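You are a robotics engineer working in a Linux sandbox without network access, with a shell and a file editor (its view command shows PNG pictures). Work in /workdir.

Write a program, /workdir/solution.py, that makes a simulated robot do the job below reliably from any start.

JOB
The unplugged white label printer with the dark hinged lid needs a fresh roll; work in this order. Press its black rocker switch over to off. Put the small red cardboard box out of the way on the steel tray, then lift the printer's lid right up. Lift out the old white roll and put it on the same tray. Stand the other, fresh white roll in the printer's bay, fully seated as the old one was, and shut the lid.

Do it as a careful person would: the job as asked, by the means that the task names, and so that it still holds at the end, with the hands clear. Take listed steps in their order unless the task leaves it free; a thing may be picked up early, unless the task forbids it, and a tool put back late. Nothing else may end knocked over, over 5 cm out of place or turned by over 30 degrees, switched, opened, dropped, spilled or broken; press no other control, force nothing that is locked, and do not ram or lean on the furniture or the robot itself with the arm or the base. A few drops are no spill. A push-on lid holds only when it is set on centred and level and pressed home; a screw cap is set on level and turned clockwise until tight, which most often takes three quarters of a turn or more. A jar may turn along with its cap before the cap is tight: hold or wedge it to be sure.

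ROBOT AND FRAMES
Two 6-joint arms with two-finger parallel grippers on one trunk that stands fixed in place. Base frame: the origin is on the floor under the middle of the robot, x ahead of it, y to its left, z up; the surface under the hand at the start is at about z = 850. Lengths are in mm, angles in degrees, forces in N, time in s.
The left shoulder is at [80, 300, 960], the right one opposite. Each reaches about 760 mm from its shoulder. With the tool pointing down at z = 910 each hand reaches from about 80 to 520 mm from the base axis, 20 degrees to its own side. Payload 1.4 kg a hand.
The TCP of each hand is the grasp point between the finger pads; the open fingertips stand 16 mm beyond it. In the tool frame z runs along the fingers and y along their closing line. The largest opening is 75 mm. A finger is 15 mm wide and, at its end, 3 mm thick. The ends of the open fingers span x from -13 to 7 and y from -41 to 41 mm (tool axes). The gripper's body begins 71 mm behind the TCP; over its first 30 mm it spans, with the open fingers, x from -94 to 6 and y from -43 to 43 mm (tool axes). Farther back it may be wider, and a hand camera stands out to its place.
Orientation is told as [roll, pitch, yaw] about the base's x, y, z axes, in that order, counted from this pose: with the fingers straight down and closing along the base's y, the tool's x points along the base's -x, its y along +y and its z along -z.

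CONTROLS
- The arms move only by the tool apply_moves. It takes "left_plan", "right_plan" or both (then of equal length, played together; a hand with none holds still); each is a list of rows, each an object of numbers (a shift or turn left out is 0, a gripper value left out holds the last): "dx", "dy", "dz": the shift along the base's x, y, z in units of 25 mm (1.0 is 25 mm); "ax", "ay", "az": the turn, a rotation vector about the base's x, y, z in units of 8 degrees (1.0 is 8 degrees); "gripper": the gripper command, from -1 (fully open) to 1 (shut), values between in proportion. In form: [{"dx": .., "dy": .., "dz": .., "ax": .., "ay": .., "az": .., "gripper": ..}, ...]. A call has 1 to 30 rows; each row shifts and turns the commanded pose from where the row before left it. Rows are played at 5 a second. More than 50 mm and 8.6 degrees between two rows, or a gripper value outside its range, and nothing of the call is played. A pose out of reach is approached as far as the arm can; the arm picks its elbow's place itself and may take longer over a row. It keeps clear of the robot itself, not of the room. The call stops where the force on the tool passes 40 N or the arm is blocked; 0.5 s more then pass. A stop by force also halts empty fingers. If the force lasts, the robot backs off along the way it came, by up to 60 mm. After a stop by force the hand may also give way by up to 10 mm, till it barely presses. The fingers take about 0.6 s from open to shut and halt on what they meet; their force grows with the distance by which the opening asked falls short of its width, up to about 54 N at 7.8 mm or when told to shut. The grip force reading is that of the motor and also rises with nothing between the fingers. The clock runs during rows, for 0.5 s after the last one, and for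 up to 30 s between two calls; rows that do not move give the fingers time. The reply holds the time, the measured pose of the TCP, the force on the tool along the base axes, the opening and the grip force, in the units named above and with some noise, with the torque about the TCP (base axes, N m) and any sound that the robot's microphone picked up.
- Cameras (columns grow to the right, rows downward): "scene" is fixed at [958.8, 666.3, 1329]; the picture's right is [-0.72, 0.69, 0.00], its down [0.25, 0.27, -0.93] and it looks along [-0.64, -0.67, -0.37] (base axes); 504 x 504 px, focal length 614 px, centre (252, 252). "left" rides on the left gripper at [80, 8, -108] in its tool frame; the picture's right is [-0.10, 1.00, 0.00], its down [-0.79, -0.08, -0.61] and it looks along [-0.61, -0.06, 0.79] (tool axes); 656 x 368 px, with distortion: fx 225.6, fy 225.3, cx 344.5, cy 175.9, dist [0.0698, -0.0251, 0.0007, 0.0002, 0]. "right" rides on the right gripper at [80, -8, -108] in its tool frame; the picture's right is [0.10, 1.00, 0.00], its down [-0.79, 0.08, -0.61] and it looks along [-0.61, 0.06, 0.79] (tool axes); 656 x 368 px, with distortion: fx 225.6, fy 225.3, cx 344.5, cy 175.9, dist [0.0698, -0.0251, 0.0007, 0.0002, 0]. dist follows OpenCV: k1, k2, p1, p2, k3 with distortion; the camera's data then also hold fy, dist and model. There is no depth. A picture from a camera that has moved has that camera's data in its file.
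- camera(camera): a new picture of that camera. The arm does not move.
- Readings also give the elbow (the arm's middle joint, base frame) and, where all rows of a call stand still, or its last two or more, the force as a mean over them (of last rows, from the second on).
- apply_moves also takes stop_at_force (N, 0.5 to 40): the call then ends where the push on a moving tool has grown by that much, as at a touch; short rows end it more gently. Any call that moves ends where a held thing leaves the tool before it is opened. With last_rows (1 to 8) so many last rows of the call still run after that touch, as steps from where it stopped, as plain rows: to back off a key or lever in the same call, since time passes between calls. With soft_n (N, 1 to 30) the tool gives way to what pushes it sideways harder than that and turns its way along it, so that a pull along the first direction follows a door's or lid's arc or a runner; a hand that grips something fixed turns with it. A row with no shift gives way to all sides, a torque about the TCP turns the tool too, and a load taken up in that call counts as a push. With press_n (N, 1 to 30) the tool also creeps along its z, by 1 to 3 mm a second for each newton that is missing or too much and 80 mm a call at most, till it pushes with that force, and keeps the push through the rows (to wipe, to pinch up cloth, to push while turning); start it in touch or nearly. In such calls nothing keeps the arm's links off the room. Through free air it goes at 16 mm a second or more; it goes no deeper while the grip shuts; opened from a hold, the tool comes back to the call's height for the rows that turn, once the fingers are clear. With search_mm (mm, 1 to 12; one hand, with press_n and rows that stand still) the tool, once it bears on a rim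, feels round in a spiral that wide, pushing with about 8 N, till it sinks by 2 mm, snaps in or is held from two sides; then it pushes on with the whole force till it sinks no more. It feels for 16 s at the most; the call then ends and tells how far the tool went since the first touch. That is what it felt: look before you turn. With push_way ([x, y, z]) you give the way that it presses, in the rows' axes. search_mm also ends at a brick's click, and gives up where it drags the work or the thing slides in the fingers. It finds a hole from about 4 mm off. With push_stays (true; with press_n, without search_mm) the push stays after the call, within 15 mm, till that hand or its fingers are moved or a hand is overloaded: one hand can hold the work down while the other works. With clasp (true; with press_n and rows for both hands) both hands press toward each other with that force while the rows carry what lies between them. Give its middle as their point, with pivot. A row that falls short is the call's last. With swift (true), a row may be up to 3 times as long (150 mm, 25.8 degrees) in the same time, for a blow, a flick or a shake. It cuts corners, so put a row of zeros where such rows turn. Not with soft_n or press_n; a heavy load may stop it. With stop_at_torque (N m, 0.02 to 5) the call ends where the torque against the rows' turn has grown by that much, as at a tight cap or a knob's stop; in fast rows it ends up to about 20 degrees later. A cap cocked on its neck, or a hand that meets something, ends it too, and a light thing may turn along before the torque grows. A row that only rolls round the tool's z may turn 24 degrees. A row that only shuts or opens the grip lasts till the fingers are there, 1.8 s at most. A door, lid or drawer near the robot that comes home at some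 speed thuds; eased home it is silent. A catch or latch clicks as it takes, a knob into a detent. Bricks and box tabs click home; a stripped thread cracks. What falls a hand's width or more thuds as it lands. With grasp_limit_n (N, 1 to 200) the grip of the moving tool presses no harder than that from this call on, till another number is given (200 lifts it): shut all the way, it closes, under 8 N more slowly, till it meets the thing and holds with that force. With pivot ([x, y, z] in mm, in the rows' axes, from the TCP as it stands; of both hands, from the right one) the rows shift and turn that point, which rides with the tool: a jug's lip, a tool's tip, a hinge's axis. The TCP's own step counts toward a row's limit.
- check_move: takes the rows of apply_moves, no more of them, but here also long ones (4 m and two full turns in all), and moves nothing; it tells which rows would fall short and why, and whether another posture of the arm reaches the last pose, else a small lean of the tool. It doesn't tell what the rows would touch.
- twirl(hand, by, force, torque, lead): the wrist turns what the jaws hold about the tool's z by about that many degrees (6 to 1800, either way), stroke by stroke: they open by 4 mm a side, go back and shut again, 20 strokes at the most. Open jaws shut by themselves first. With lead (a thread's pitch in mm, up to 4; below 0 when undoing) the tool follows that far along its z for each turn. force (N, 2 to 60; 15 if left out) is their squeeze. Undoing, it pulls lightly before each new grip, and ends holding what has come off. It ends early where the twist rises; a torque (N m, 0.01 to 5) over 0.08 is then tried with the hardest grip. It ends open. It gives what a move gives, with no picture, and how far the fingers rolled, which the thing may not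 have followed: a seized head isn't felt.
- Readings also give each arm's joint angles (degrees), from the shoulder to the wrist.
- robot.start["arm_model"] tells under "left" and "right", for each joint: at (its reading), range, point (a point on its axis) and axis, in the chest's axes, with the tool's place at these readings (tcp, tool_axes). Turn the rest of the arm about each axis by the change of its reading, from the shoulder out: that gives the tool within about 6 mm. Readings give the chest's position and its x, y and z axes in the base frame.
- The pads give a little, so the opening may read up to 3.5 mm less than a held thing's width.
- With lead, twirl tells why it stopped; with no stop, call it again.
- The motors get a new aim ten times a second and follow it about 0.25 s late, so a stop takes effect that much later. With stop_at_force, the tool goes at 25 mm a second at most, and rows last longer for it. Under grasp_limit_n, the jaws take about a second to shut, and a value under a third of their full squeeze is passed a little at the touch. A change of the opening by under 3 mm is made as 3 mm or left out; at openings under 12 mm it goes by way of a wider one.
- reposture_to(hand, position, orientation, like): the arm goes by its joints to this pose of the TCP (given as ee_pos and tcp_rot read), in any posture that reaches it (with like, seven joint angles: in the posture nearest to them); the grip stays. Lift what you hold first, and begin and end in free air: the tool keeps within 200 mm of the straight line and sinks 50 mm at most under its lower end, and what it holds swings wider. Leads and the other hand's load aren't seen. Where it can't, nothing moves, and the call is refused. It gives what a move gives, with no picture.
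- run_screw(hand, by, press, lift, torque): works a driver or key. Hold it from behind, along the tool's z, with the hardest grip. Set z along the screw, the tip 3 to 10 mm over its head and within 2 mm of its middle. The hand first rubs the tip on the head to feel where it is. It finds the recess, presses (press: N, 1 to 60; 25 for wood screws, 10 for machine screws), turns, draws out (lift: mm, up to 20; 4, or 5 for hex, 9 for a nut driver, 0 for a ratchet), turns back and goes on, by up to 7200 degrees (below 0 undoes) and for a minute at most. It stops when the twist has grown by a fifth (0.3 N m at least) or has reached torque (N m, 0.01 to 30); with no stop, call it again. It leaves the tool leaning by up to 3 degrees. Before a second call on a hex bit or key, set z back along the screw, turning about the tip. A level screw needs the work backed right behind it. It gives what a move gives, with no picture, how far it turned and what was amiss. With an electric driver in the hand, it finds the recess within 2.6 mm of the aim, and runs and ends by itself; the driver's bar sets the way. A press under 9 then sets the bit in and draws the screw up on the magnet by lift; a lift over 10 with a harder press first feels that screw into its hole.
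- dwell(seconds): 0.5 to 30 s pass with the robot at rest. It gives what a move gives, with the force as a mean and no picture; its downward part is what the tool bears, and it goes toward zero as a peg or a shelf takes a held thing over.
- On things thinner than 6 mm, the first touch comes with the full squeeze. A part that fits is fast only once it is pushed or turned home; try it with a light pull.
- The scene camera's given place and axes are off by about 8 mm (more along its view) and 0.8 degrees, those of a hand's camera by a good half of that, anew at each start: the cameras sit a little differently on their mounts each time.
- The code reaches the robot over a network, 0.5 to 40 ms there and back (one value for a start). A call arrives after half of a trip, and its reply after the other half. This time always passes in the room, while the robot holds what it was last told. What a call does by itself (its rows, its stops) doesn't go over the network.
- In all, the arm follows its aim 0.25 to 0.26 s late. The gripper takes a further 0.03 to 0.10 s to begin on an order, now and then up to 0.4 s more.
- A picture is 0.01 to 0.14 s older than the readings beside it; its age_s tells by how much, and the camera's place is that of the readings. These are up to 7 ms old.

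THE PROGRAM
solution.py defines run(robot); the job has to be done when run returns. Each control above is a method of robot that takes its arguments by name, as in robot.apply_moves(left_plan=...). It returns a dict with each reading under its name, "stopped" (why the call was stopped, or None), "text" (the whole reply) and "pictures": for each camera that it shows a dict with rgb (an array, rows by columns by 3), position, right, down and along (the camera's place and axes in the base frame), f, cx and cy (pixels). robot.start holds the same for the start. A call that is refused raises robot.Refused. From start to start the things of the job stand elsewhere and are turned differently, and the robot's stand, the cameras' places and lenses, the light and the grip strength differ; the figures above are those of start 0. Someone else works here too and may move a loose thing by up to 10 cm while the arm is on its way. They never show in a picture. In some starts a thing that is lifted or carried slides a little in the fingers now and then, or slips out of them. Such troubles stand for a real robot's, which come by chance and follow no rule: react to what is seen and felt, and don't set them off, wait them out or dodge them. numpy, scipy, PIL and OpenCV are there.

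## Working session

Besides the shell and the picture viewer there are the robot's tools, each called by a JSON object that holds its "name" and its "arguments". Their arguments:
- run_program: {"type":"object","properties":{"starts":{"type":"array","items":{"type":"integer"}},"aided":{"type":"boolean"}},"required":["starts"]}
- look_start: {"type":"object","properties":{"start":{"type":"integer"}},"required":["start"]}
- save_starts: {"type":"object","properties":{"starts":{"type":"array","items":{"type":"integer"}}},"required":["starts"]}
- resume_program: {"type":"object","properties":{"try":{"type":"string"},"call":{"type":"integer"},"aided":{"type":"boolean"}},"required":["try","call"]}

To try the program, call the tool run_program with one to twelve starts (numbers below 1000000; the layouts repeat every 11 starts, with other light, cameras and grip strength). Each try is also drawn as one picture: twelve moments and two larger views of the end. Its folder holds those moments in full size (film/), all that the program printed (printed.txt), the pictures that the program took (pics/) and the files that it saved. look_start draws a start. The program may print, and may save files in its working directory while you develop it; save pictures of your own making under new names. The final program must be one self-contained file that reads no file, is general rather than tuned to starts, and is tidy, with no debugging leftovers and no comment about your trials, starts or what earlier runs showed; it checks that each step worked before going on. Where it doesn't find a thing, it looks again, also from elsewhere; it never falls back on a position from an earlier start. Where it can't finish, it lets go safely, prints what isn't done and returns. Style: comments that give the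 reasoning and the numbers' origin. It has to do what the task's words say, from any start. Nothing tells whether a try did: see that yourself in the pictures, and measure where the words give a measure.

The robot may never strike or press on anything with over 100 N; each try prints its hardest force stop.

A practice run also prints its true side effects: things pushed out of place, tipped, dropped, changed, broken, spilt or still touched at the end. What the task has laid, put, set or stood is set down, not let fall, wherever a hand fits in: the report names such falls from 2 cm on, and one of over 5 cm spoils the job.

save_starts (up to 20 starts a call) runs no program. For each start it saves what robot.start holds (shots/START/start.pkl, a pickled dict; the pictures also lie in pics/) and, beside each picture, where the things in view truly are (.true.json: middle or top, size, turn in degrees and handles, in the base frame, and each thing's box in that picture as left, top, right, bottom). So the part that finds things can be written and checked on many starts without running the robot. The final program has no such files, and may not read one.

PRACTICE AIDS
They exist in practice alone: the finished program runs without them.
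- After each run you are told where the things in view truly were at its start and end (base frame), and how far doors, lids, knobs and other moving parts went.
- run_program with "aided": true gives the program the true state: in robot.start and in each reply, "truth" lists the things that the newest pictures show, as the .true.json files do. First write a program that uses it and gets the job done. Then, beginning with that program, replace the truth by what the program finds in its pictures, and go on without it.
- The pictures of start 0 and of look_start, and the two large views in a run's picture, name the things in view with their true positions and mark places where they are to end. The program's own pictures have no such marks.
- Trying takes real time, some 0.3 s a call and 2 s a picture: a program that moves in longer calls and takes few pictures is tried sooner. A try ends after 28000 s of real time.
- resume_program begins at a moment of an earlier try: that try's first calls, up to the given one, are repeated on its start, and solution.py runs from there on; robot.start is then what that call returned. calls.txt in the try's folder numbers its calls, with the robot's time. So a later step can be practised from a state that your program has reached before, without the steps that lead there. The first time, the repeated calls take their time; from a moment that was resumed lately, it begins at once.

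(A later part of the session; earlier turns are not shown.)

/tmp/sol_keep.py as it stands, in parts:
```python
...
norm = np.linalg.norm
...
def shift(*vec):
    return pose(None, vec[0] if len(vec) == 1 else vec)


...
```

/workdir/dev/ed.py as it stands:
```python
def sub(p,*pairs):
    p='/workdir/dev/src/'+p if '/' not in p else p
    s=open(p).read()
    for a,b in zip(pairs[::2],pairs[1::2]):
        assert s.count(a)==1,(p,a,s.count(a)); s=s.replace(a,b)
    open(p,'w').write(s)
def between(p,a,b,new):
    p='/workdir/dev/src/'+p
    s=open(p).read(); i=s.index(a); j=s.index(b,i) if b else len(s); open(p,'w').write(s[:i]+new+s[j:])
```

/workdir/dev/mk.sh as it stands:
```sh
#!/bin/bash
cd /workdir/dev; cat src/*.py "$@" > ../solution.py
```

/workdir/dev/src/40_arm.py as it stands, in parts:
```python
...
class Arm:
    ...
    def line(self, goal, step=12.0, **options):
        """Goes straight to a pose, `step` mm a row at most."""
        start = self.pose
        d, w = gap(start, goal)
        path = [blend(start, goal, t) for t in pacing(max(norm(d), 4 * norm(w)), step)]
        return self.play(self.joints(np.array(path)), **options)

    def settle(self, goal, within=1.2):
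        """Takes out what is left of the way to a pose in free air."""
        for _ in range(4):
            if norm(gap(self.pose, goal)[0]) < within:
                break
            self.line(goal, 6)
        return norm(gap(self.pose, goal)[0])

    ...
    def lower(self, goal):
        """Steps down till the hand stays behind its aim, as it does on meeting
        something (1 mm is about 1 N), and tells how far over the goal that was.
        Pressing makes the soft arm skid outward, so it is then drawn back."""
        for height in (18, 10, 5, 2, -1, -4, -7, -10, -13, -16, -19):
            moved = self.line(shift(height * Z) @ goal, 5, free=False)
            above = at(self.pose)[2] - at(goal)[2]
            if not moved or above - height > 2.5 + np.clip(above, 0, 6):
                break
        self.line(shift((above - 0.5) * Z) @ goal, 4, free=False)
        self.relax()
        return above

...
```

{"name": "run_program", "arguments": {"starts": [15,19,21,1234,5678,90210]}}

```text
start 15: the program ran to its end; ended at 307 s after 166 calls; force stops 0; side effects: none; picture: runs/014_start15/film.png
truly, at the start (base frame, mm): label printer power switch middle [562.0, -227.0, 888.0], turned to 7.0 degrees (shut -7.0, open 7.0); spare parts box middle [543.0, -100.0, 984.0], turned -106.0 degrees; steel tray middle [520.0, 180.0, 862.0], turned 0.0 degrees; label printer lid middle [520.0, -87.0, 959.0], turned to -0.0 degrees (shut 0.0, open 100.0); label roll middle [577.0, -334.0, 873.0], turned 75.0 degrees; label roll bay top [520.0, -85.0, 909.0], turned 0.0 degrees; label printer print key middle [528.0, -233.0, 882.0], slid to -0.0 (shut 0.0, open 3.0); label printer middle [520.0, -140.0, 890.0], turned 0.0 degrees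; crimp-top vial middle [706.0, -228.0, 869.0], turned -90.0 degrees; label printer cord middle [544.0, 9.0, 889.0]; label drawer middle [674.0, -340.0, 721.0], slid to 0.0 (shut 0.0, open 458.0); crimp-top vial middle [706.0, -200.0, 869.0], turned -90.0 degrees; vial drawer middle [674.0, 220.0, 721.0], slid to 0.0 (shut 0.0, open 458.0); crimp-top vial middle [706.0, -172.0, 869.0], turned -90.0 degrees; red vial rack middle [720.0, -400.0, 858.0], turned -90.0 degrees; black vial rack middle [720.0, -200.0, 858.0], turned -90.0 degrees
truly, at the end (base frame, mm): label printer power switch middle [562.0, -227.0, 888.0], turned to -7.0 degrees (shut -7.0, open 7.0); spare parts box middle [488.0, 139.0, 861.0], turned -160.0 degrees; steel tray middle [520.0, 180.0, 862.0], turned 0.0 degrees; label printer lid middle [520.0, -87.0, 959.0], turned to 0.5 degrees (shut 0.0, open 100.0); label roll middle [485.0, 220.0, 875.0], turned -176.0 degrees; label roll middle [521.0, -85.0, 932.0], turned 109.0 degrees; label roll bay top [520.0, -85.0, 909.0], turned 0.0 degrees; label printer print key middle [528.0, -233.0, 882.0], slid to -0.0 (shut 0.0, open 3.0); label printer middle [520.0, -140.0, 890.0], turned 0.0 degrees; label printer cord middle [544.0, 9.0, 889.0]; green-capped vial middle [706.0, -344.0, 869.0], turned -105.0 degrees; tablet dish middle [705.0, 280.0, 857.0], turned -90.0 degrees; green-capped vial middle [706.0, -372.0, 869.0], turned -81.0 degrees; crimp-top vial middle [706.0, -228.0, 869.0], turned -90.0 degrees; green-capped vial middle [706.0, -400.0, 869.0], turned -94.0 degrees; crimp-top vial middle [706.0, -200.0, 869.0], turned -90.0 degrees
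truly, parts that move: label printer power switch turns from -7 (shut) to 7 (open) degrees: 7 at the start, -7 to 7 on the way, -7 at the end; label printer lid turns from 0 (shut) to 100 (open) degrees: -0 at the start, -0 to 100 on the way, 0.5 at the end; label printer print key slides from 0 (shut) to 3 (open) mm: -0 at the start, -0 to -0 on the way, -0 at the end; label drawer slides from 0 (shut) to 458 (open) mm: 0 at the start, 0 to 0 on the way, 0 at the end; vial drawer slides from 0 (shut) to 458 (open) mm: 0 at the start, 0 to 0 on the way, 0 at the end; filter drawer slides from 0 (shut) to 458 (open) mm: 0 at the start, 0 to 0 on the way, 0 at the end; analytical balance tare button slides from 0 (shut) to 2 (open) mm: -0 at the start, -0 to -0 on the way, -0 at the end
Done: the printer is off and shut, with the fresh roll in it.

start 19: the program ran to its end; ended at 333 s after 173 calls; force stops 0; side effects: none; picture: runs/014_start19/film.png
truly, at the start (base frame, mm): label printer power switch middle [512.0, -127.0, 888.0], turned to 7.0 degrees (shut -7.0, open 7.0); spare parts box middle [454.0, 10.0, 984.0], turned -114.0 degrees; steel tray middle [482.0, 298.0, 862.0], turned -166.0 degrees; label printer lid middle [470.0, 13.0, 959.0], turned to -0.0 degrees (shut 0.0, open 100.0); label roll middle [474.0, 19.0, 932.0], turned -114.0 degrees; label roll middle [555.0, -195.0, 873.0], turned -86.0 degrees; label roll bay top [470.0, 15.0, 909.0], turned 0.0 degrees; label printer print key middle [478.0, -133.0, 882.0], slid to -0.0 (shut 0.0, open 3.0); green-capped vial middle [656.0, -244.0, 869.0], turned -105.0 degrees; label printer cord middle [494.0, 108.0, 890.0]; red vial rack middle [670.0, -300.0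, 858.0], turned -90.0 degrees; label printer middle [470.0, -40.0, 890.0], turned 0.0 degrees; label drawer middle [624.0, -240.0, 721.0], slid to 0.0 (shut 0.0, open 458.0); crimp-top vial middle [656.0, -128.0, 869.0], turned -90.0 degrees; white-capped microtube middle [656.0, -478.0, 873.0], turned -103.0 degrees; label printer plug middle [570.0, 110.0, 872.0], turned -89.0 degrees
truly, at the end (base frame, mm): label printer power switch middle [512.0, -127.0, 888.0], turned to -7.0 degrees (shut -7.0, open 7.0); spare parts box middle [436.0, 332.0, 861.0], turned -175.0 degrees; steel tray middle [482.0, 298.0, 862.0], turned -166.0 degrees; label printer lid middle [470.0, 13.0, 959.0], turned to -0.0 degrees (shut 0.0, open 100.0); label roll middle [489.0, 253.0, 875.0], turned -145.0 degrees; label roll bay top [470.0, 15.0, 909.0], turned 0.0 degrees; label printer print key middle [478.0, -133.0, 882.0], slid to -0.0 (shut 0.0, open 3.0); label printer cord middle [494.0, 108.0, 890.0]; label printer plug middle [570.0, 110.0, 872.0], turned -89.0 degrees; label printer middle [470.0, -40.0, 890.0], turned 0.0 degrees; green-capped vial middle [656.0, -300.0, 869.0], turned -94.0 degrees; green-capped vial middle [656.0, -272.0, 869.0], turned -81.0 degrees; green-capped vial middle [656.0, -328.0, 869.0], turned -99.0 degrees; green-capped vial middle [656.0, -244.0, 869.0], turned -105.0 degrees; yellow-capped vial middle [656.0, -356.0, 869.0], turned -86.0 degrees; tablet middle [648.0, 366.0, 857.0], turned -46.0 degrees
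truly, parts that move: label printer power switch turns from -7 (shut) to 7 (open) degrees: 7 at the start, -7 to 7 on the way, -7 at the end; label printer lid turns from 0 (shut) to 100 (open) degrees: -0 at the start, -0 to 100 on the way, -0 at the end; label printer print key slides from 0 (shut) to 3 (open) mm: -0 at the start, -0 to -0 on the way, -0 at the end; label drawer slides from 0 (shut) to 458 (open) mm: 0 at the start, 0 to 0 on the way, 0 at the end; analytical balance tare button slides from 0 (shut) to 2 (open) mm: -0 at the start, -0 to -0 on the way, -0 at the end; vial drawer slides from 0 (shut) to 458 (open) mm: 0 at the start, 0 to 0 on the way, 0 at the end
Done: the printer is off and shut, with the fresh roll in it.

start 21: the program ran to its end; ended at 403 s after 218 calls; force stops 0; side effects: none; picture: runs/014_start21/film.png
truly, at the start (base frame, mm): label printer power switch middle [562.0, -127.0, 888.0], turned to 7.0 degrees (shut -7.0, open 7.0); spare parts box middle [530.0, 16.0, 984.0], turned 82.0 degrees; steel tray middle [482.0, 305.0, 862.0], turned 1.0 degrees; label printer lid middle [520.0, 13.0, 959.0], turned to -0.0 degrees (shut 0.0, open 100.0); label roll middle [637.0, -174.0, 873.0], turned 178.0 degrees; label roll bay top [520.0, 15.0, 909.0], turned 0.0 degrees; label printer print key middle [528.0, -133.0, 882.0], slid to -0.0 (shut 0.0, open 3.0); label printer middle [520.0, -40.0, 890.0], turned 0.0 degrees; label printer cord middle [544.0, 108.0, 890.0]; green-capped vial middle [706.0, -328.0, 869.0], turned -99.0 degrees; yellow-capped vial middle [706.0, -356.0, 869.0], turned -86.0 degrees; green-capped vial middle [706.0, -244.0, 869.0], turned -105.0 degrees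; red vial rack middle [720.0, -300.0, 858.0], turned -90.0 degrees; label drawer middle [674.0, -240.0, 721.0], slid to 0.0 (shut 0.0, open 458.0); crimp-top vial middle [706.0, -128.0, 869.0], turned -90.0 degrees; white-capped microtube middle [706.0, -478.0, 873.0], turned -103.0 degrees
truly, at the end (base frame, mm): label printer power switch middle [562.0, -127.0, 888.0], turned to -7.0 degrees (shut -7.0, open 7.0); spare parts box middle [449.0, 234.0, 861.0], turned -10.0 degrees; steel tray middle [482.0, 305.0, 862.0], turned 1.0 degrees; label printer lid middle [520.0, 13.0, 959.0], turned to -0.0 degrees (shut 0.0, open 100.0); label roll middle [444.0, 351.0, 875.0], turned 127.0 degrees; label roll bay top [520.0, 15.0, 909.0], turned 0.0 degrees; label printer print key middle [528.0, -133.0, 882.0], slid to -0.0 (shut 0.0, open 3.0); label printer cord middle [544.0, 108.0, 890.0]; label printer middle [520.0, -40.0, 890.0], turned 0.0 degrees; label printer plug middle [620.0, 110.0, 872.0], turned -89.0 degrees; green-capped vial middle [706.0, -300.0, 869.0], turned -94.0 degrees; green-capped vial middle [706.0, -272.0, 869.0], turned -81.0 degrees; tablet middle [698.0, 366.0, 857.0], turned -46.0 degrees; green-capped vial middle [706.0, -328.0, 869.0], turned -99.0 degrees; green-capped vial middle [706.0, -244.0, 869.0], turned -105.0 degrees; yellow-capped vial middle [706.0, -356.0, 869.0], turned -86.0 degrees
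truly, parts that move: label printer power switch turns from -7 (shut) to 7 (open) degrees: 7 at the start, -7 to 7 on the way, -7 at the end; label printer lid turns from 0 (shut) to 100 (open) degrees: -0 at the start, -0 to 100 on the way, -0 at the end; label printer print key slides from 0 (shut) to 3 (open) mm: -0 at the start, -0 to -0 on the way, -0 at the end; label drawer slides from 0 (shut) to 458 (open) mm: 0 at the start, 0 to 0 on the way, 0 at the end; vial drawer slides from 0 (shut) to 458 (open) mm: 0 at the start, 0 to 0 on the way, 0 at the end
Done: the printer is off and shut, with the fresh roll in it.

start 1234: the program ran to its end; ended at 279 s after 151 calls; force stops 0; side effects: none; picture: runs/014_start1234/film.png
truly, at the start (base frame, mm): label printer power switch middle [562.0, -227.0, 888.0], turned to 7.0 degrees (shut -7.0, open 7.0); spare parts box middle [504.0, -96.0, 984.0], turned 23.0 degrees; steel tray middle [468.0, 160.0, 862.0], turned 179.0 degrees; label printer lid middle [520.0, -87.0, 959.0], turned to -0.0 degrees (shut 0.0, open 100.0); label roll middle [593.0, -299.0, 873.0], turned 176.0 degrees; label roll bay top [520.0, -85.0, 909.0], turned 0.0 degrees; label printer print key middle [528.0, -233.0, 882.0], slid to -0.0 (shut 0.0, open 3.0); label printer middle [520.0, -140.0, 890.0], turned 0.0 degrees; crimp-top vial middle [706.0, -228.0, 869.0], turned -90.0 degrees; label drawer middle [674.0, -340.0, 721.0], slid to 0.0 (shut 0.0, open 458.0); crimp-top vial middle [706.0, -200.0, 869.0], turned -90.0 degrees; label printer cord middle [544.0, 8.0, 890.0]; crimp-top vial middle [706.0, -172.0, 869.0], turned -90.0 degrees; vial drawer middle [674.0, 220.0, 721.0], slid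 to 0.0 (shut 0.0, open 458.0); red vial rack middle [720.0, -400.0, 858.0], turned -90.0 degrees; black vial rack middle [720.0, -200.0, 858.0], turned -90.0 degrees
truly, at the end (base frame, mm): label printer power switch middle [562.0, -227.0, 888.0], turned to -7.0 degrees (shut -7.0, open 7.0); spare parts box middle [427.0, 86.0, 861.0], turned 40.0 degrees; steel tray middle [468.0, 160.0, 862.0], turned 179.0 degrees; label printer lid middle [520.0, -87.0, 959.0], turned to 0.1 degrees (shut 0.0, open 100.0); label roll middle [428.0, 203.0, 875.0], turned -76.0 degrees; label roll middle [523.0, -84.0, 932.0], turned -157.0 degrees; label roll bay top [520.0, -85.0, 909.0], turned 0.0 degrees; label printer print key middle [528.0, -233.0, 882.0], slid to -0.0 (shut 0.0, open 3.0); label printer middle [520.0, -140.0, 890.0], turned 0.0 degrees; label printer cord middle [544.0, 8.0, 890.0]; green-capped vial middle [706.0, -344.0, 869.0], turned -105.0 degrees; crimp-top vial middle [706.0, -228.0, 869.0], turned -90.0 degrees; green-capped vial middle [706.0, -372.0, 869.0], turned -81.0 degrees; tablet dish middle [705.0, 280.0, 857.0], turned -90.0 degrees; crimp-top vial middle [706.0, -200.0, 869.0], turned -90.0 degrees; green-capped vial middle [706.0, -400.0, 869.0], turned -94.0 degrees
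truly, parts that move: label printer power switch turns from -7 (shut) to 7 (open) degrees: 7 at the start, -7 to 7 on the way, -7 at the end; label printer lid turns from 0 (shut) to 100 (open) degrees: -0 at the start, -0 to 100 on the way, 0.1 at the end; label printer print key slides from 0 (shut) to 3 (open) mm: -0 at the start, -0 to -0 on the way, -0 at the end; label drawer slides from 0 (shut) to 458 (open) mm: 0 at the start, 0 to 0 on the way, 0 at the end; vial drawer slides from 0 (shut) to 458 (open) mm: 0 at the start, 0 to 0 on the way, 0 at the end; analytical balance tare button slides from 0 (shut) to 2 (open) mm: -0 at the start, -0 to -0 on the way, -0 at the end; filter drawer slides from 0 (shut) to 458 (open) mm: 0 at the start, 0 to 0 on the way, 0 at the end
Done: the printer is off and shut, with the fresh roll in it.

start 5678: the program ran to its end; ended at 266 s after 146 calls; force stops 0; side effects: none; picture: runs/014_start5678/film.png
truly, at the start (base frame, mm): label printer power switch middle [562.0, -227.0, 888.0], turned to 7.0 degrees (shut -7.0, open 7.0); spare parts box middle [504.0, -96.0, 984.0], turned 23.0 degrees; steel tray middle [468.0, 160.0, 862.0], turned 179.0 degrees; label printer lid middle [520.0, -87.0, 959.0], turned to -0.0 degrees (shut 0.0, open 100.0); label roll middle [593.0, -299.0, 873.0], turned 176.0 degrees; label roll bay top [520.0, -85.0, 909.0], turned 0.0 degrees; label printer print key middle [528.0, -233.0, 882.0], slid to -0.0 (shut 0.0, open 3.0); label printer middle [520.0, -140.0, 890.0], turned 0.0 degrees; tablet dish middle [705.0, 280.0, 857.0], turned -90.0 degrees; crimp-top vial middle [706.0, -228.0, 869.0], turned -90.0 degrees; tablet middle [712.0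, 279.0, 857.0], turned 36.0 degrees; label drawer middle [674.0, -340.0, 721.0], slid to 0.0 (shut 0.0, open 458.0); crimp-top vial middle [706.0, -200.0, 869.0], turned -90.0 degrees; label printer cord middle [544.0, 8.0, 890.0]; vial drawer middle [674.0, 220.0, 721.0], slid to 0.0 (shut 0.0, open 458.0); crimp-top vial middle [706.0, -172.0, 869.0], turned -90.0 degrees
truly, at the end (base frame, mm): label printer power switch middle [562.0, -227.0, 888.0], turned to -7.0 degrees (shut -7.0, open 7.0); spare parts box middle [465.0, 87.0, 861.0], turned 41.0 degrees; steel tray middle [468.0, 160.0, 862.0], turned 179.0 degrees; label printer lid middle [520.0, -87.0, 959.0], turned to -0.0 degrees (shut 0.0, open 100.0); label roll middle [428.0, 203.0, 875.0], turned -76.0 degrees; label roll middle [521.0, -85.0, 932.0], turned -154.0 degrees; label roll bay top [520.0, -85.0, 909.0], turned 0.0 degrees; label printer print key middle [528.0, -233.0, 882.0], slid to -0.0 (shut 0.0, open 3.0); label printer middle [520.0, -140.0, 890.0], turned 0.0 degrees; label printer cord middle [544.0, 8.0, 890.0]; green-capped vial middle [706.0, -344.0, 869.0], turned -105.0 degrees; crimp-top vial middle [706.0, -228.0, 869.0], turned -90.0 degrees; green-capped vial middle [706.0, -372.0, 869.0], turned -81.0 degrees; tablet dish middle [705.0, 280.0, 857.0], turned -90.0 degrees; crimp-top vial middle [706.0, -200.0, 869.0], turned -90.0 degrees; tablet middle [712.0, 279.0, 857.0], turned 36.0 degrees
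truly, parts that move: label printer power switch turns from -7 (shut) to 7 (open) degrees: 7 at the start, -7 to 7 on the way, -7 at the end; label printer lid turns from 0 (shut) to 100 (open) degrees: -0 at the start, -0 to 100 on the way, -0 at the end; label printer print key slides from 0 (shut) to 3 (open) mm: -0 at the start, -0 to -0 on the way, -0 at the end; label drawer slides from 0 (shut) to 458 (open) mm: 0 at the start, 0 to 0 on the way, 0 at the end; vial drawer slides from 0 (shut) to 458 (open) mm: 0 at the start, 0 to 0 on the way, 0 at the end
Done: the printer is off and shut, with the fresh roll in it.

start 90210: the program ran to its end; ended at 359 s after 194 calls; force stops 0; side effects: none; picture: runs/014_start90210/film.png
truly, at the start (base frame, mm): label printer power switch middle [562.0, -127.0, 888.0], turned to 7.0 degrees (shut -7.0, open 7.0); spare parts box middle [530.0, 16.0, 984.0], turned 82.0 degrees; steel tray middle [482.0, 305.0, 862.0], turned 1.0 degrees; label printer lid middle [520.0, 13.0, 959.0], turned to -0.0 degrees (shut 0.0, open 100.0); label roll middle [637.0, -174.0, 873.0], turned 178.0 degrees; label roll bay top [520.0, 15.0, 909.0], turned 0.0 degrees; label printer print key middle [528.0, -133.0, 882.0], slid to -0.0 (shut 0.0, open 3.0); label printer middle [520.0, -40.0, 890.0], turned 0.0 degrees; label printer cord middle [544.0, 108.0, 890.0]; yellow-capped vial middle [706.0, -356.0, 869.0], turned -86.0 degrees; green-capped vial middle [706.0, -244.0, 869.0], turned -105.0 degrees; red vial rack middle [720.0, -300.0, 858.0], turned -90.0 degrees; label drawer middle [674.0, -240.0, 721.0], slid to 0.0 (shut 0.0, open 458.0); crimp-top vial middle [706.0, -128.0,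 869.0], turned -90.0 degrees; white-capped microtube middle [706.0, -478.0, 873.0], turned -103.0 degrees; label printer plug middle [620.0, 110.0, 872.0], turned -89.0 degrees
truly, at the end (base frame, mm): label printer power switch middle [562.0, -127.0, 888.0], turned to -7.0 degrees (shut -7.0, open 7.0); spare parts box middle [448.0, 234.0, 861.0], turned -10.0 degrees; steel tray middle [482.0, 305.0, 862.0], turned 1.0 degrees; label printer lid middle [520.0, 13.0, 959.0], turned to -0.0 degrees (shut 0.0, open 100.0); label roll middle [479.0, 351.0, 875.0], turned 124.0 degrees; label roll bay top [520.0, 15.0, 909.0], turned 0.0 degrees; label printer print key middle [528.0, -133.0, 882.0], slid to -0.0 (shut 0.0, open 3.0); label printer cord middle [544.0, 108.0, 890.0]; label printer middle [520.0, -40.0, 890.0], turned 0.0 degrees; label printer plug middle [620.0, 110.0, 872.0], turned -89.0 degrees; green-capped vial middle [706.0, -300.0, 869.0], turned -94.0 degrees; green-capped vial middle [706.0, -272.0, 869.0], turned -81.0 degrees; green-capped vial middle [706.0, -328.0, 869.0], turned -99.0 degrees; tablet middle [698.0, 366.0, 857.0], turned -46.0 degrees; green-capped vial middle [706.0, -244.0, 869.0], turned -105.0 degrees; yellow-capped vial middle [706.0, -356.0, 869.0], turned -86.0 degrees
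truly, parts that move: label printer power switch turns from -7 (shut) to 7 (open) degrees: 7 at the start, -7 to 7 on the way, -7 at the end; label printer lid turns from 0 (shut) to 100 (open) degrees: -0 at the start, -0 to 100 on the way, -0 at the end; label printer print key slides from 0 (shut) to 3 (open) mm: -0 at the start, -0 to -0 on the way, -0 at the end; label drawer slides from 0 (shut) to 458 (open) mm: 0 at the start, 0 to 0 on the way, 0 at the end; analytical balance tare button slides from 0 (shut) to 2 (open) mm: -0 at the start, -0 to -0 on the way, -0 at the end; vial drawer slides from 0 (shut) to 458 (open) mm: 0 at the start, 0 to 0 on the way, 0 at the end
Done: the printer is off and shut, with the fresh roll in it.
```

```bash
cd /workdir && for s in 15 19 21 1234 5678 90210; do echo "--- $s"; grep -E "lower|reply|False|plan|  load" runs/014_start$s/trace.txt | grep -v "heard: click\|heard: thud" | cut -c1-130; done
```

```text
--- 15
[24] plan red box right [ 545. -103.  995.] h73 t50 r0 None
[37]   load 0.63 29 [0.7 0.9 1.8] [-0.3  2.  -0.5]
[45] lower right 9.6 [ 2.7  5.4 17.4] [-3.  -3.8 -0.9]
[68] plan old roll right [534.7 -83.6 948.1] h25 t58 r-0 None
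[81] == approach False
[81] == pick False
[85] plan old roll right [528.  -77.9 949.5] h35 t58 r0 None
[101]   load 0.69 46 [1.4 1.8 0.4] [-0.1 -0.4  0. ]
[112] lower right 9.5 [-0.   0.6  9.2] [ 1.6  1.5 -0.6]
[118] plan fresh roll right [ 578.4 -334.8  892.7] h-2 t34 r0 None
[133]   load 0.82 64 [ 0.5  0.7 -1.2] [ 1.4 -2.2  0.1]
[143] lower right 1.7 [0.4 0.5 2.7] [ 1.  -0.6 -0.8]
--- 19
[21] plan red box right [455.2  11.6 994.3] h66 t42 r0 0
[35]   load 1.0 50 [ 0.3  0.4 -0.2] [ 0.  -1.  -0.1]
[44] lower right 0.7 [0.4 0.6 1.6] [-2.7 -2.5 -1.2]
[47] plan red box left [466.8  19.1 996.3] h0 t38 r-0 None
[63]   load 1.0 48 [ 0.3  0.  -0.2] [ 0.1 -0.8  0.1]
[73] lower left -0.6 [ 1.5 -0.6  2.1] [-0.7 -0.1 -1.2]
[92] plan old roll left [469.4  19.8 951.5] h25 t42 r0 None
[105]   load 0.79 62 [-2.7  0.1  1.6] [-0.3 -0.3  0.3]
[114] lower left 0.4 [2.  0.1 1.4] [-1.1 -0.2 -1.5]
[120] plan fresh roll right [ 553.6 -196.   893.1] h10 t34 r0 None
[134]   load 0.98 76 [-0.9 -0.   1.3] [ 0.4 -0.5 -0.1]
[145] lower right 1.1 [1.  0.5 1.9] [-1.  -0.3 -1.6]
--- 21
[29] plan red box right [535.3  16.5 991.9] h83 t66 r-0 0
[44]   load 1.0 37 [-0.4  0.3 -0.3] [-0.2 -0.1 -0. ]
[53] lower right 1.9 [1.2 1.1 6.3] [-2.9 -3.4 -1.8]
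[56] plan red box left [520.1  19.6 997. ] h-0 t46 r-0 None
[73]   load 0.91 41 [ 1.  -0.5  1.5] [-0.5 -2.6  0.2]
[85] lower left 3.0 [3.1 0.4 3.7] [-1.4 -0.5  0.3]
[110] plan old roll left [514.6  19.  950.1] h21 t50 r-0 None
[127]   load 0.56 43 [2.  0.6 1.3] [  2.4 -10.2   0.3]
[130]   load 0.68 51 [ 1.4 -0.9 -3.9] [-1.5  5.5  0. ]
[139] lower left 2.3 [1.  0.  2.7] [ 1.8 -0.2 -0.5]
[146] plan fresh roll right [ 641.1 -172.   892.6] h15 t42 r0 None
[162]   reply right stopped in row 5 (right hand): the held thing left the tool; the commanded pose is now the measured one ['stop
[163] == put False
[167] plan fresh roll right [ 622.9 -133.1  891.4] h-0 t42 r-0 None
[184]   load 0.85 67 [-1.1 -0.7 -0.3] [ 0.4 -0.8 -0. ]
[195] lower right 1.7 [1.2 1.  4.2] [-3.5 -2.8 -3.2]
--- 1234
[22] plan red box right [498.5 -91.7 996.8] h27 t30 r-0 None
[35]   load 1.0 49 [0.8 0.8 0.1] [ 0.2 -0.3 -0.1]
[44] lower right 2.3 [0.1 1.7 4.1] [-2.9 -2.  -1.2]
[69] plan old roll right [511.8 -90.3 950.8] h25 t50 r0 None
[86]   load 0.65 44 [ 0.2  0.5 -0.7] [-1.7  1.3  0. ]
[97] lower right 4.3 [1.  1.5 9.2] [ 0.   0.2 -0.9]
[103] plan fresh roll right [ 595.9 -299.6  892.2] h0 t38 r0 None
[118]   load 0.83 60 [-1.  -0.1  0.1] [ 0.1 -0.3  0. ]
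[127] lower right 0.7 [3.  2.  2.5] [-1.3 -0.1 -1.4]
--- 5678
[18] plan red box right [ 509.6 -103.7  996.3] h25 t34 r0 None
[33]   load 1.0 52 [0.8 0.8 0. ] [ 0.4 -0.5 -0.2]
[41] lower right 2.0 [1.9 0.6 3.1] [1.5 1.1 1.1]
[68] plan old roll right [517.8 -95.6 950.6] h24 t50 r0 None
[83]   load 0.49 39 [-0.9 -0.4  0.7] [ 0.7 -0.3  0. ]
[91] lower right 2.6 [0.3 0.7 3.4] [1.8 3.1 0. ]
[97] plan fresh roll right [ 598.6 -306.7  893.1] h-1 t38 r-0 None
[114]   load 0.8 62 [-0.6 -0.   1.2] [ 0.3 -0.3  0.1]
[122] lower right 0.6 [0.7 0.9 1.4] [-0.4  0.5 -0.2]
--- 90210
[20] plan red box right [534.1  13.8 992.6] h83 t66 r-0 0
[36]   load 1.0 38 [0.8 0.1 0.2] [-0.4  0.3 -0. ]
[44] lower right 4.7 [1.9 1.5 7.3] [ 0.6  0.6 -0.1]
[47] plan red box left [ 521.8   19.2 1000.2] h0 t46 r-0 None
[61]   load 1.0 50 [1.8 0.1 0.8] [-0.2 -0.8  0.1]
[69]   load 0.94 47 [-0.1 -0.1  0.1] [ 0.  -0.  -0.2]
[78] lower left 1.2 [ 2.9 -1.2  1.4] [ 2.  -0.5 -0.7]
[107] plan old roll left [513.3  18.6 950.1] h16 t50 r0 None
[124]   load 0.69 54 [-0.7 -0.1  0.7] [ 0.4  0.2 -0. ]
[133] lower left 2.6 [2.3 0.2 3.7] [ 1.4 -0.6 -0.3]
[140] plan fresh roll right [ 641.2 -173.6  892.5] h15 t42 r0 None
[156]   load 0.86 65 [-1.3 -0.7  0.6] [ 0.4 -0.5  0. ]
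[161]   load 0.81 61 [-0.  0. -0.] [ 0.1  0.  -0. ]
[169] lower right 1.9 [0.9 0.6 2.8] [4.2 3.1 1.1]
```

```bash
cd /workdir && sed -n '/plan fresh/,/plan fresh/p' runs/014_start21/trace.txt | cut -c1-420 | sed -n 8,22p; sed -n '/== pick True/,/== put/p' runs/014_start15/trace.txt | cut -c1-150 | head -44
```

```text
[155] settle right [ 0.6 -0.5  0.5] -> [ 0.6 -0.5  0.5] 155
[155] == approach True
[157] grip right 0 53.2 [-0.8 -0.2 -0.9]
[161] settle right [-3.  -0.4 -9. ] -> [-1.5 -0.5 -1.7] 161
[161] == pick True
[162]   reply right stopped in row 5 (right hand): the held thing left the tool; the commanded pose is now the measured one ['stopped in row 5 (right hand): the held thing left the tool; the commanded pose is now the measured one'] w 33.6 F [-7.8 -3.7 -4.1] [ 601.6 -102.3  986.7] h22 t43 r-0
[162] travel right [520.4  14.6 982.7] h35 t42 r-0 err [  81.3 -116.9    3.9] t 293.6
[163] grip right 70.36195834048888 70.3 [-0.1  0.3  0. ]
[163] == put False
[164] travel right [ 350. -300. 1030.] h0 t15 r0 err [0.1 1.  3.7] t 301.3
[165] travel left [ 350.  300. 1030.] h0 t15 r0 err [ 4.9 -0.8  0.7] t 304.3
[166] look 40 right lookouts A [ 0.1 -0.5  0.5] P [524.4 -37.8   0.1]
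[167] look 41 scene lookouts A  P [524.3 -37.9   0.1] fresh roll [ 626.9 -133.1  850.1]
[167] plan fresh roll right [ 622.9 -133.1  891.4] h-0 t42 r-0 None
[35] == pick True
[36] travel right [485.9 133.5 892.4] h20 t50 r0 err [-0.8 -3.  -2.5] t 65.2
[37] look 10 right put - [0. 0. 0.] P [ 523.1 -138.3    0.1]
[37]   load 0.63 29 [0.7 0.9 1.8] [-0.3  2.  -0.5]
[38] settle right [ 0.5 -2.  -0.4] -> [-0.7  1.2 -0.2] 38
[39]      step [0.6 2.8 3.2] [ 3.5  4.8 -1.4]
[40]      step [0.8 2.9 5.6] [0.  0.6 1.7]
[41]      step [1.2 3.3 5.2] [-0.7  0.5  1.6]
[42]      step [1.2 3.1 7.2] [-2.  -2.2  2.2]
[43]      step [ 1.7  3.8 10.6] [-2.2 -2.8  3. ]
[44]      step [2.7 4.8 8.2] [ 1.3  1.9 -0.9]
[45] lower right 9.6 [ 2.7  5.4 17.4] [-3.  -3.8 -0.9]
[46] grip right 61.6 62.1 [-0.2 -0.3 -0.3]
[48] look 11 right let_go - [0. 0. 0.] P [ 523.1 -138.3    0.1] red box [492.4 139.3 859.2] 20
[48] == put True
[98] == pick True
[100] travel right [487.4 222.7 926. ] h45 t59 r-0 err [ 0.3 -0.3 -0. ] t 189.0
[101] look 25 right put - [0. 0. 0.] P [ 522.8 -138.     0. ] red box [489.9 142.5 856.3] 20
[101]   load 0.69 46 [1.4 1.8 0.4] [-0.1 -0.4  0. ]
[104] settle right [1.4 1.6 0.3] -> [-0.6 -1.3 -0.3] 104
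[105]      step [-1.2  1.3  3.5] [0.8 0.  1.3]
[106]      step [-1.2  0.9  3.5] [0.  0.2 1.9]
[107]      step [-1.2  0.1  3.6] [-0.8  0.1  0.8]
[108]      step [-0.5 -1.1  3.1] [0.4 0.7 0.9]
[109]      step [ 0.8 -0.5  7.3] [-2.3 -3.8  0.6]
[110]      step [ 0.9  3.  13.5] [1.4 0.7 1.1]
[111]      step [-0.2 -0.1 -1.1] [-4.6 -5.4 -0.9]
[112] lower right 9.5 [-0.   0.6  9.2] [ 1.6  1.5 -0.6]
[113] grip right 70.29435061976653 69.9 [0.9 1.1 1.6]
[115] look 26 right let_go - [0. 0. 0.] P [ 522.8 -138.     0. ] old roll [497.4 233.8 853.2]
[115] == put True
[131] == pick True
[132] travel right [519.9 -85.  983.2] h30 t34 r0 err [ 0.4 -2.7 -3.9] t 244.3
[133] look 31 right put A [ 0.1  0.7 -0.5] P [ 523.1 -138.    -0. ] red box [489.9 142.5 856.3] 20 old roll [489.9 237.4 851.1]
[133]   load 0.82 64 [ 0.5  0.7 -1.2] [ 1.4 -2.2  0.1]
[135] settle right [-0.7 -2.3 -5.7] -> [0.1 1.1 0.8] 135
[136]      step [ 0.4 -0.9  1.8] [5.6 3.2 0.8]
[137]      step [ 0.1 -0.9  0.6] [3.9 2.5 0.7]
[138]      step [-0.4 -1.1 -0. ] [5.2 3.  0.7]
[139]      step [0.5 0.3 0.8] [8.  3.5 1.3]
[140]      step [0.1 0.4 3.5] [5.9 2.2 1.6]
[141]      step [2.3 1.5 5.7] [2.6 1.5 3.3]
[142]      step [-0.   0.6  0.9] [-5.  -1.7 -1.7]
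[143] lower right 1.7 [0.4 0.5 2.7] [ 1.  -0.6 -0.8]
```

```bash
cd /workdir && sed -n '/plan old/,/== pick True/p' runs/014_start15/trace.txt | cut -c1-170 | head -24; grep -h settle runs/014*/trace.txt | awk -F'->' '{print $2}' | tr -d '[]' | awk '{d=sqrt($1*$1+$2*$2+$3*$3); if(d>2.5) print d}' | tr '\n' ' '; grep -h settle runs/014*/trace.txt | wc -l
```

```text
[68] plan old roll right [534.7 -83.6 948.1] h25 t58 r-0 None
[69] travel right [ 422.6 -135.9  988.1] h25 t42 r-0 err [ 0.6 -0.   1.5] t 129.9
[70] look 17 right approach A [ 0.1 -1.7  0.4] P [ 523.1 -138.3    0. ] old roll [534.4 -74.1 909.4] fresh roll [ 581.7 -334.9  850.8]
[71] travel right [ 487.4  -95.8 1015.4] h25 t58 r-0 err [-1.9  1.1 -5.4] t 132.4
[72] look 18 right approach A [-0.4  1.  -0.1] P [ 523.1 -138.1   -0. ] red box [492.4 145.6 852.3] 22 old roll [532.2 -75.  910.1]
[75] look 19 right approach A [ 0.8 -1.1 -0.7] P [ 523.2 -138.1   -0. ]
[80] settle right [-0.8 -2.3 -2.2] -> [-1.4 -1.1 -4.9] 80
[81] == approach False
[81] == pick False
[82] travel right [ 350. -300. 1030.] h0 t15 r0 err [-0.1  1.5  1.5] t 149.6
[83] travel left [ 350.  300. 1030.] h0 t15 r0 err [ 4.2 -1.   0.9] t 152.6
[84] look 20 right lookouts A [0.1 0.5 1.4] P [ 523.4 -138.2    0. ] red box [492.4 145.6 852.3] 22 fresh roll [ 581.7 -334.9  850.8]
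[85] look 21 scene lookouts A  P [ 523.  -138.1    0. ] red box [492.4 145.6 852.3] 22 fresh roll [ 581.7 -334.9  850.8] old roll [532.2 -75.  910.1]
[85] plan old roll right [528.  -77.9 949.5] h35 t58 r0 None
[86] travel left [ 265.1  505.1 1030. ] h45 t15 r0 err [ 2.6 -1.3  0. ] t 161.1
[87] travel right [ 426.7 -148.9  989.5] h35 t42 r0 err [ 0.3 -1.7  2.6] t 163.7
[88] look 22 right approach A [-0.9 -1.2 -1.8] P [ 522.9 -138.1    0. ] old roll [532.2 -75.  910.1] fresh roll [ 581.7 -334.9  850.8]
[89] travel right [ 489.8 -104.7 1016.1] h35 t58 r0 err [-0.8  0.8 -6.7] t 166.4
[90] look 23 right approach A [-0.3  0.9  0.4] P [ 522.8 -138.     0. ] red box [491.  145.8 852.2] 21 old roll [530.3 -75.4 910.6]
[93] look 24 right approach A [ 0.1  0.6 -0.2] P [ 522.8 -138.     0. ]
[94] settle right [ 0.  -0.7 -0.5] -> [ 0.  -0.7 -0.5] 94
[94] == approach True
[96] grip right 0 53.0 [1.1 0.5 2.1]
[98] settle right [-1.8 -0.4 -7. ] -> [-0.4 -0.8 -1.1] 98
2.59615 2.62488 3.17962 3.82623 5.21344 3.5242 3.11609 3.70675 2.67769 86
```

```bash
cd /workdir/dev && python - <<'EOF'
from ed import *
sub('40_arm.py','''        something (1 mm is about 1 N), and tells how far over the goal that was.
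        Pressing makes the soft arm skid outward, so it is then drawn back."""''','''        something (1 mm is about 1 N), and tells how far over the goal that was."""''',
'''        self.line(shift((above - 0.5) * Z) @ goal, 4, free=False)
''','','''        for _ in range(4):
            if norm(gap''','''        for _ in range(6):
            if norm(gap''')
EOF
./mk.sh dbg.py
```

```text
(no output)
```

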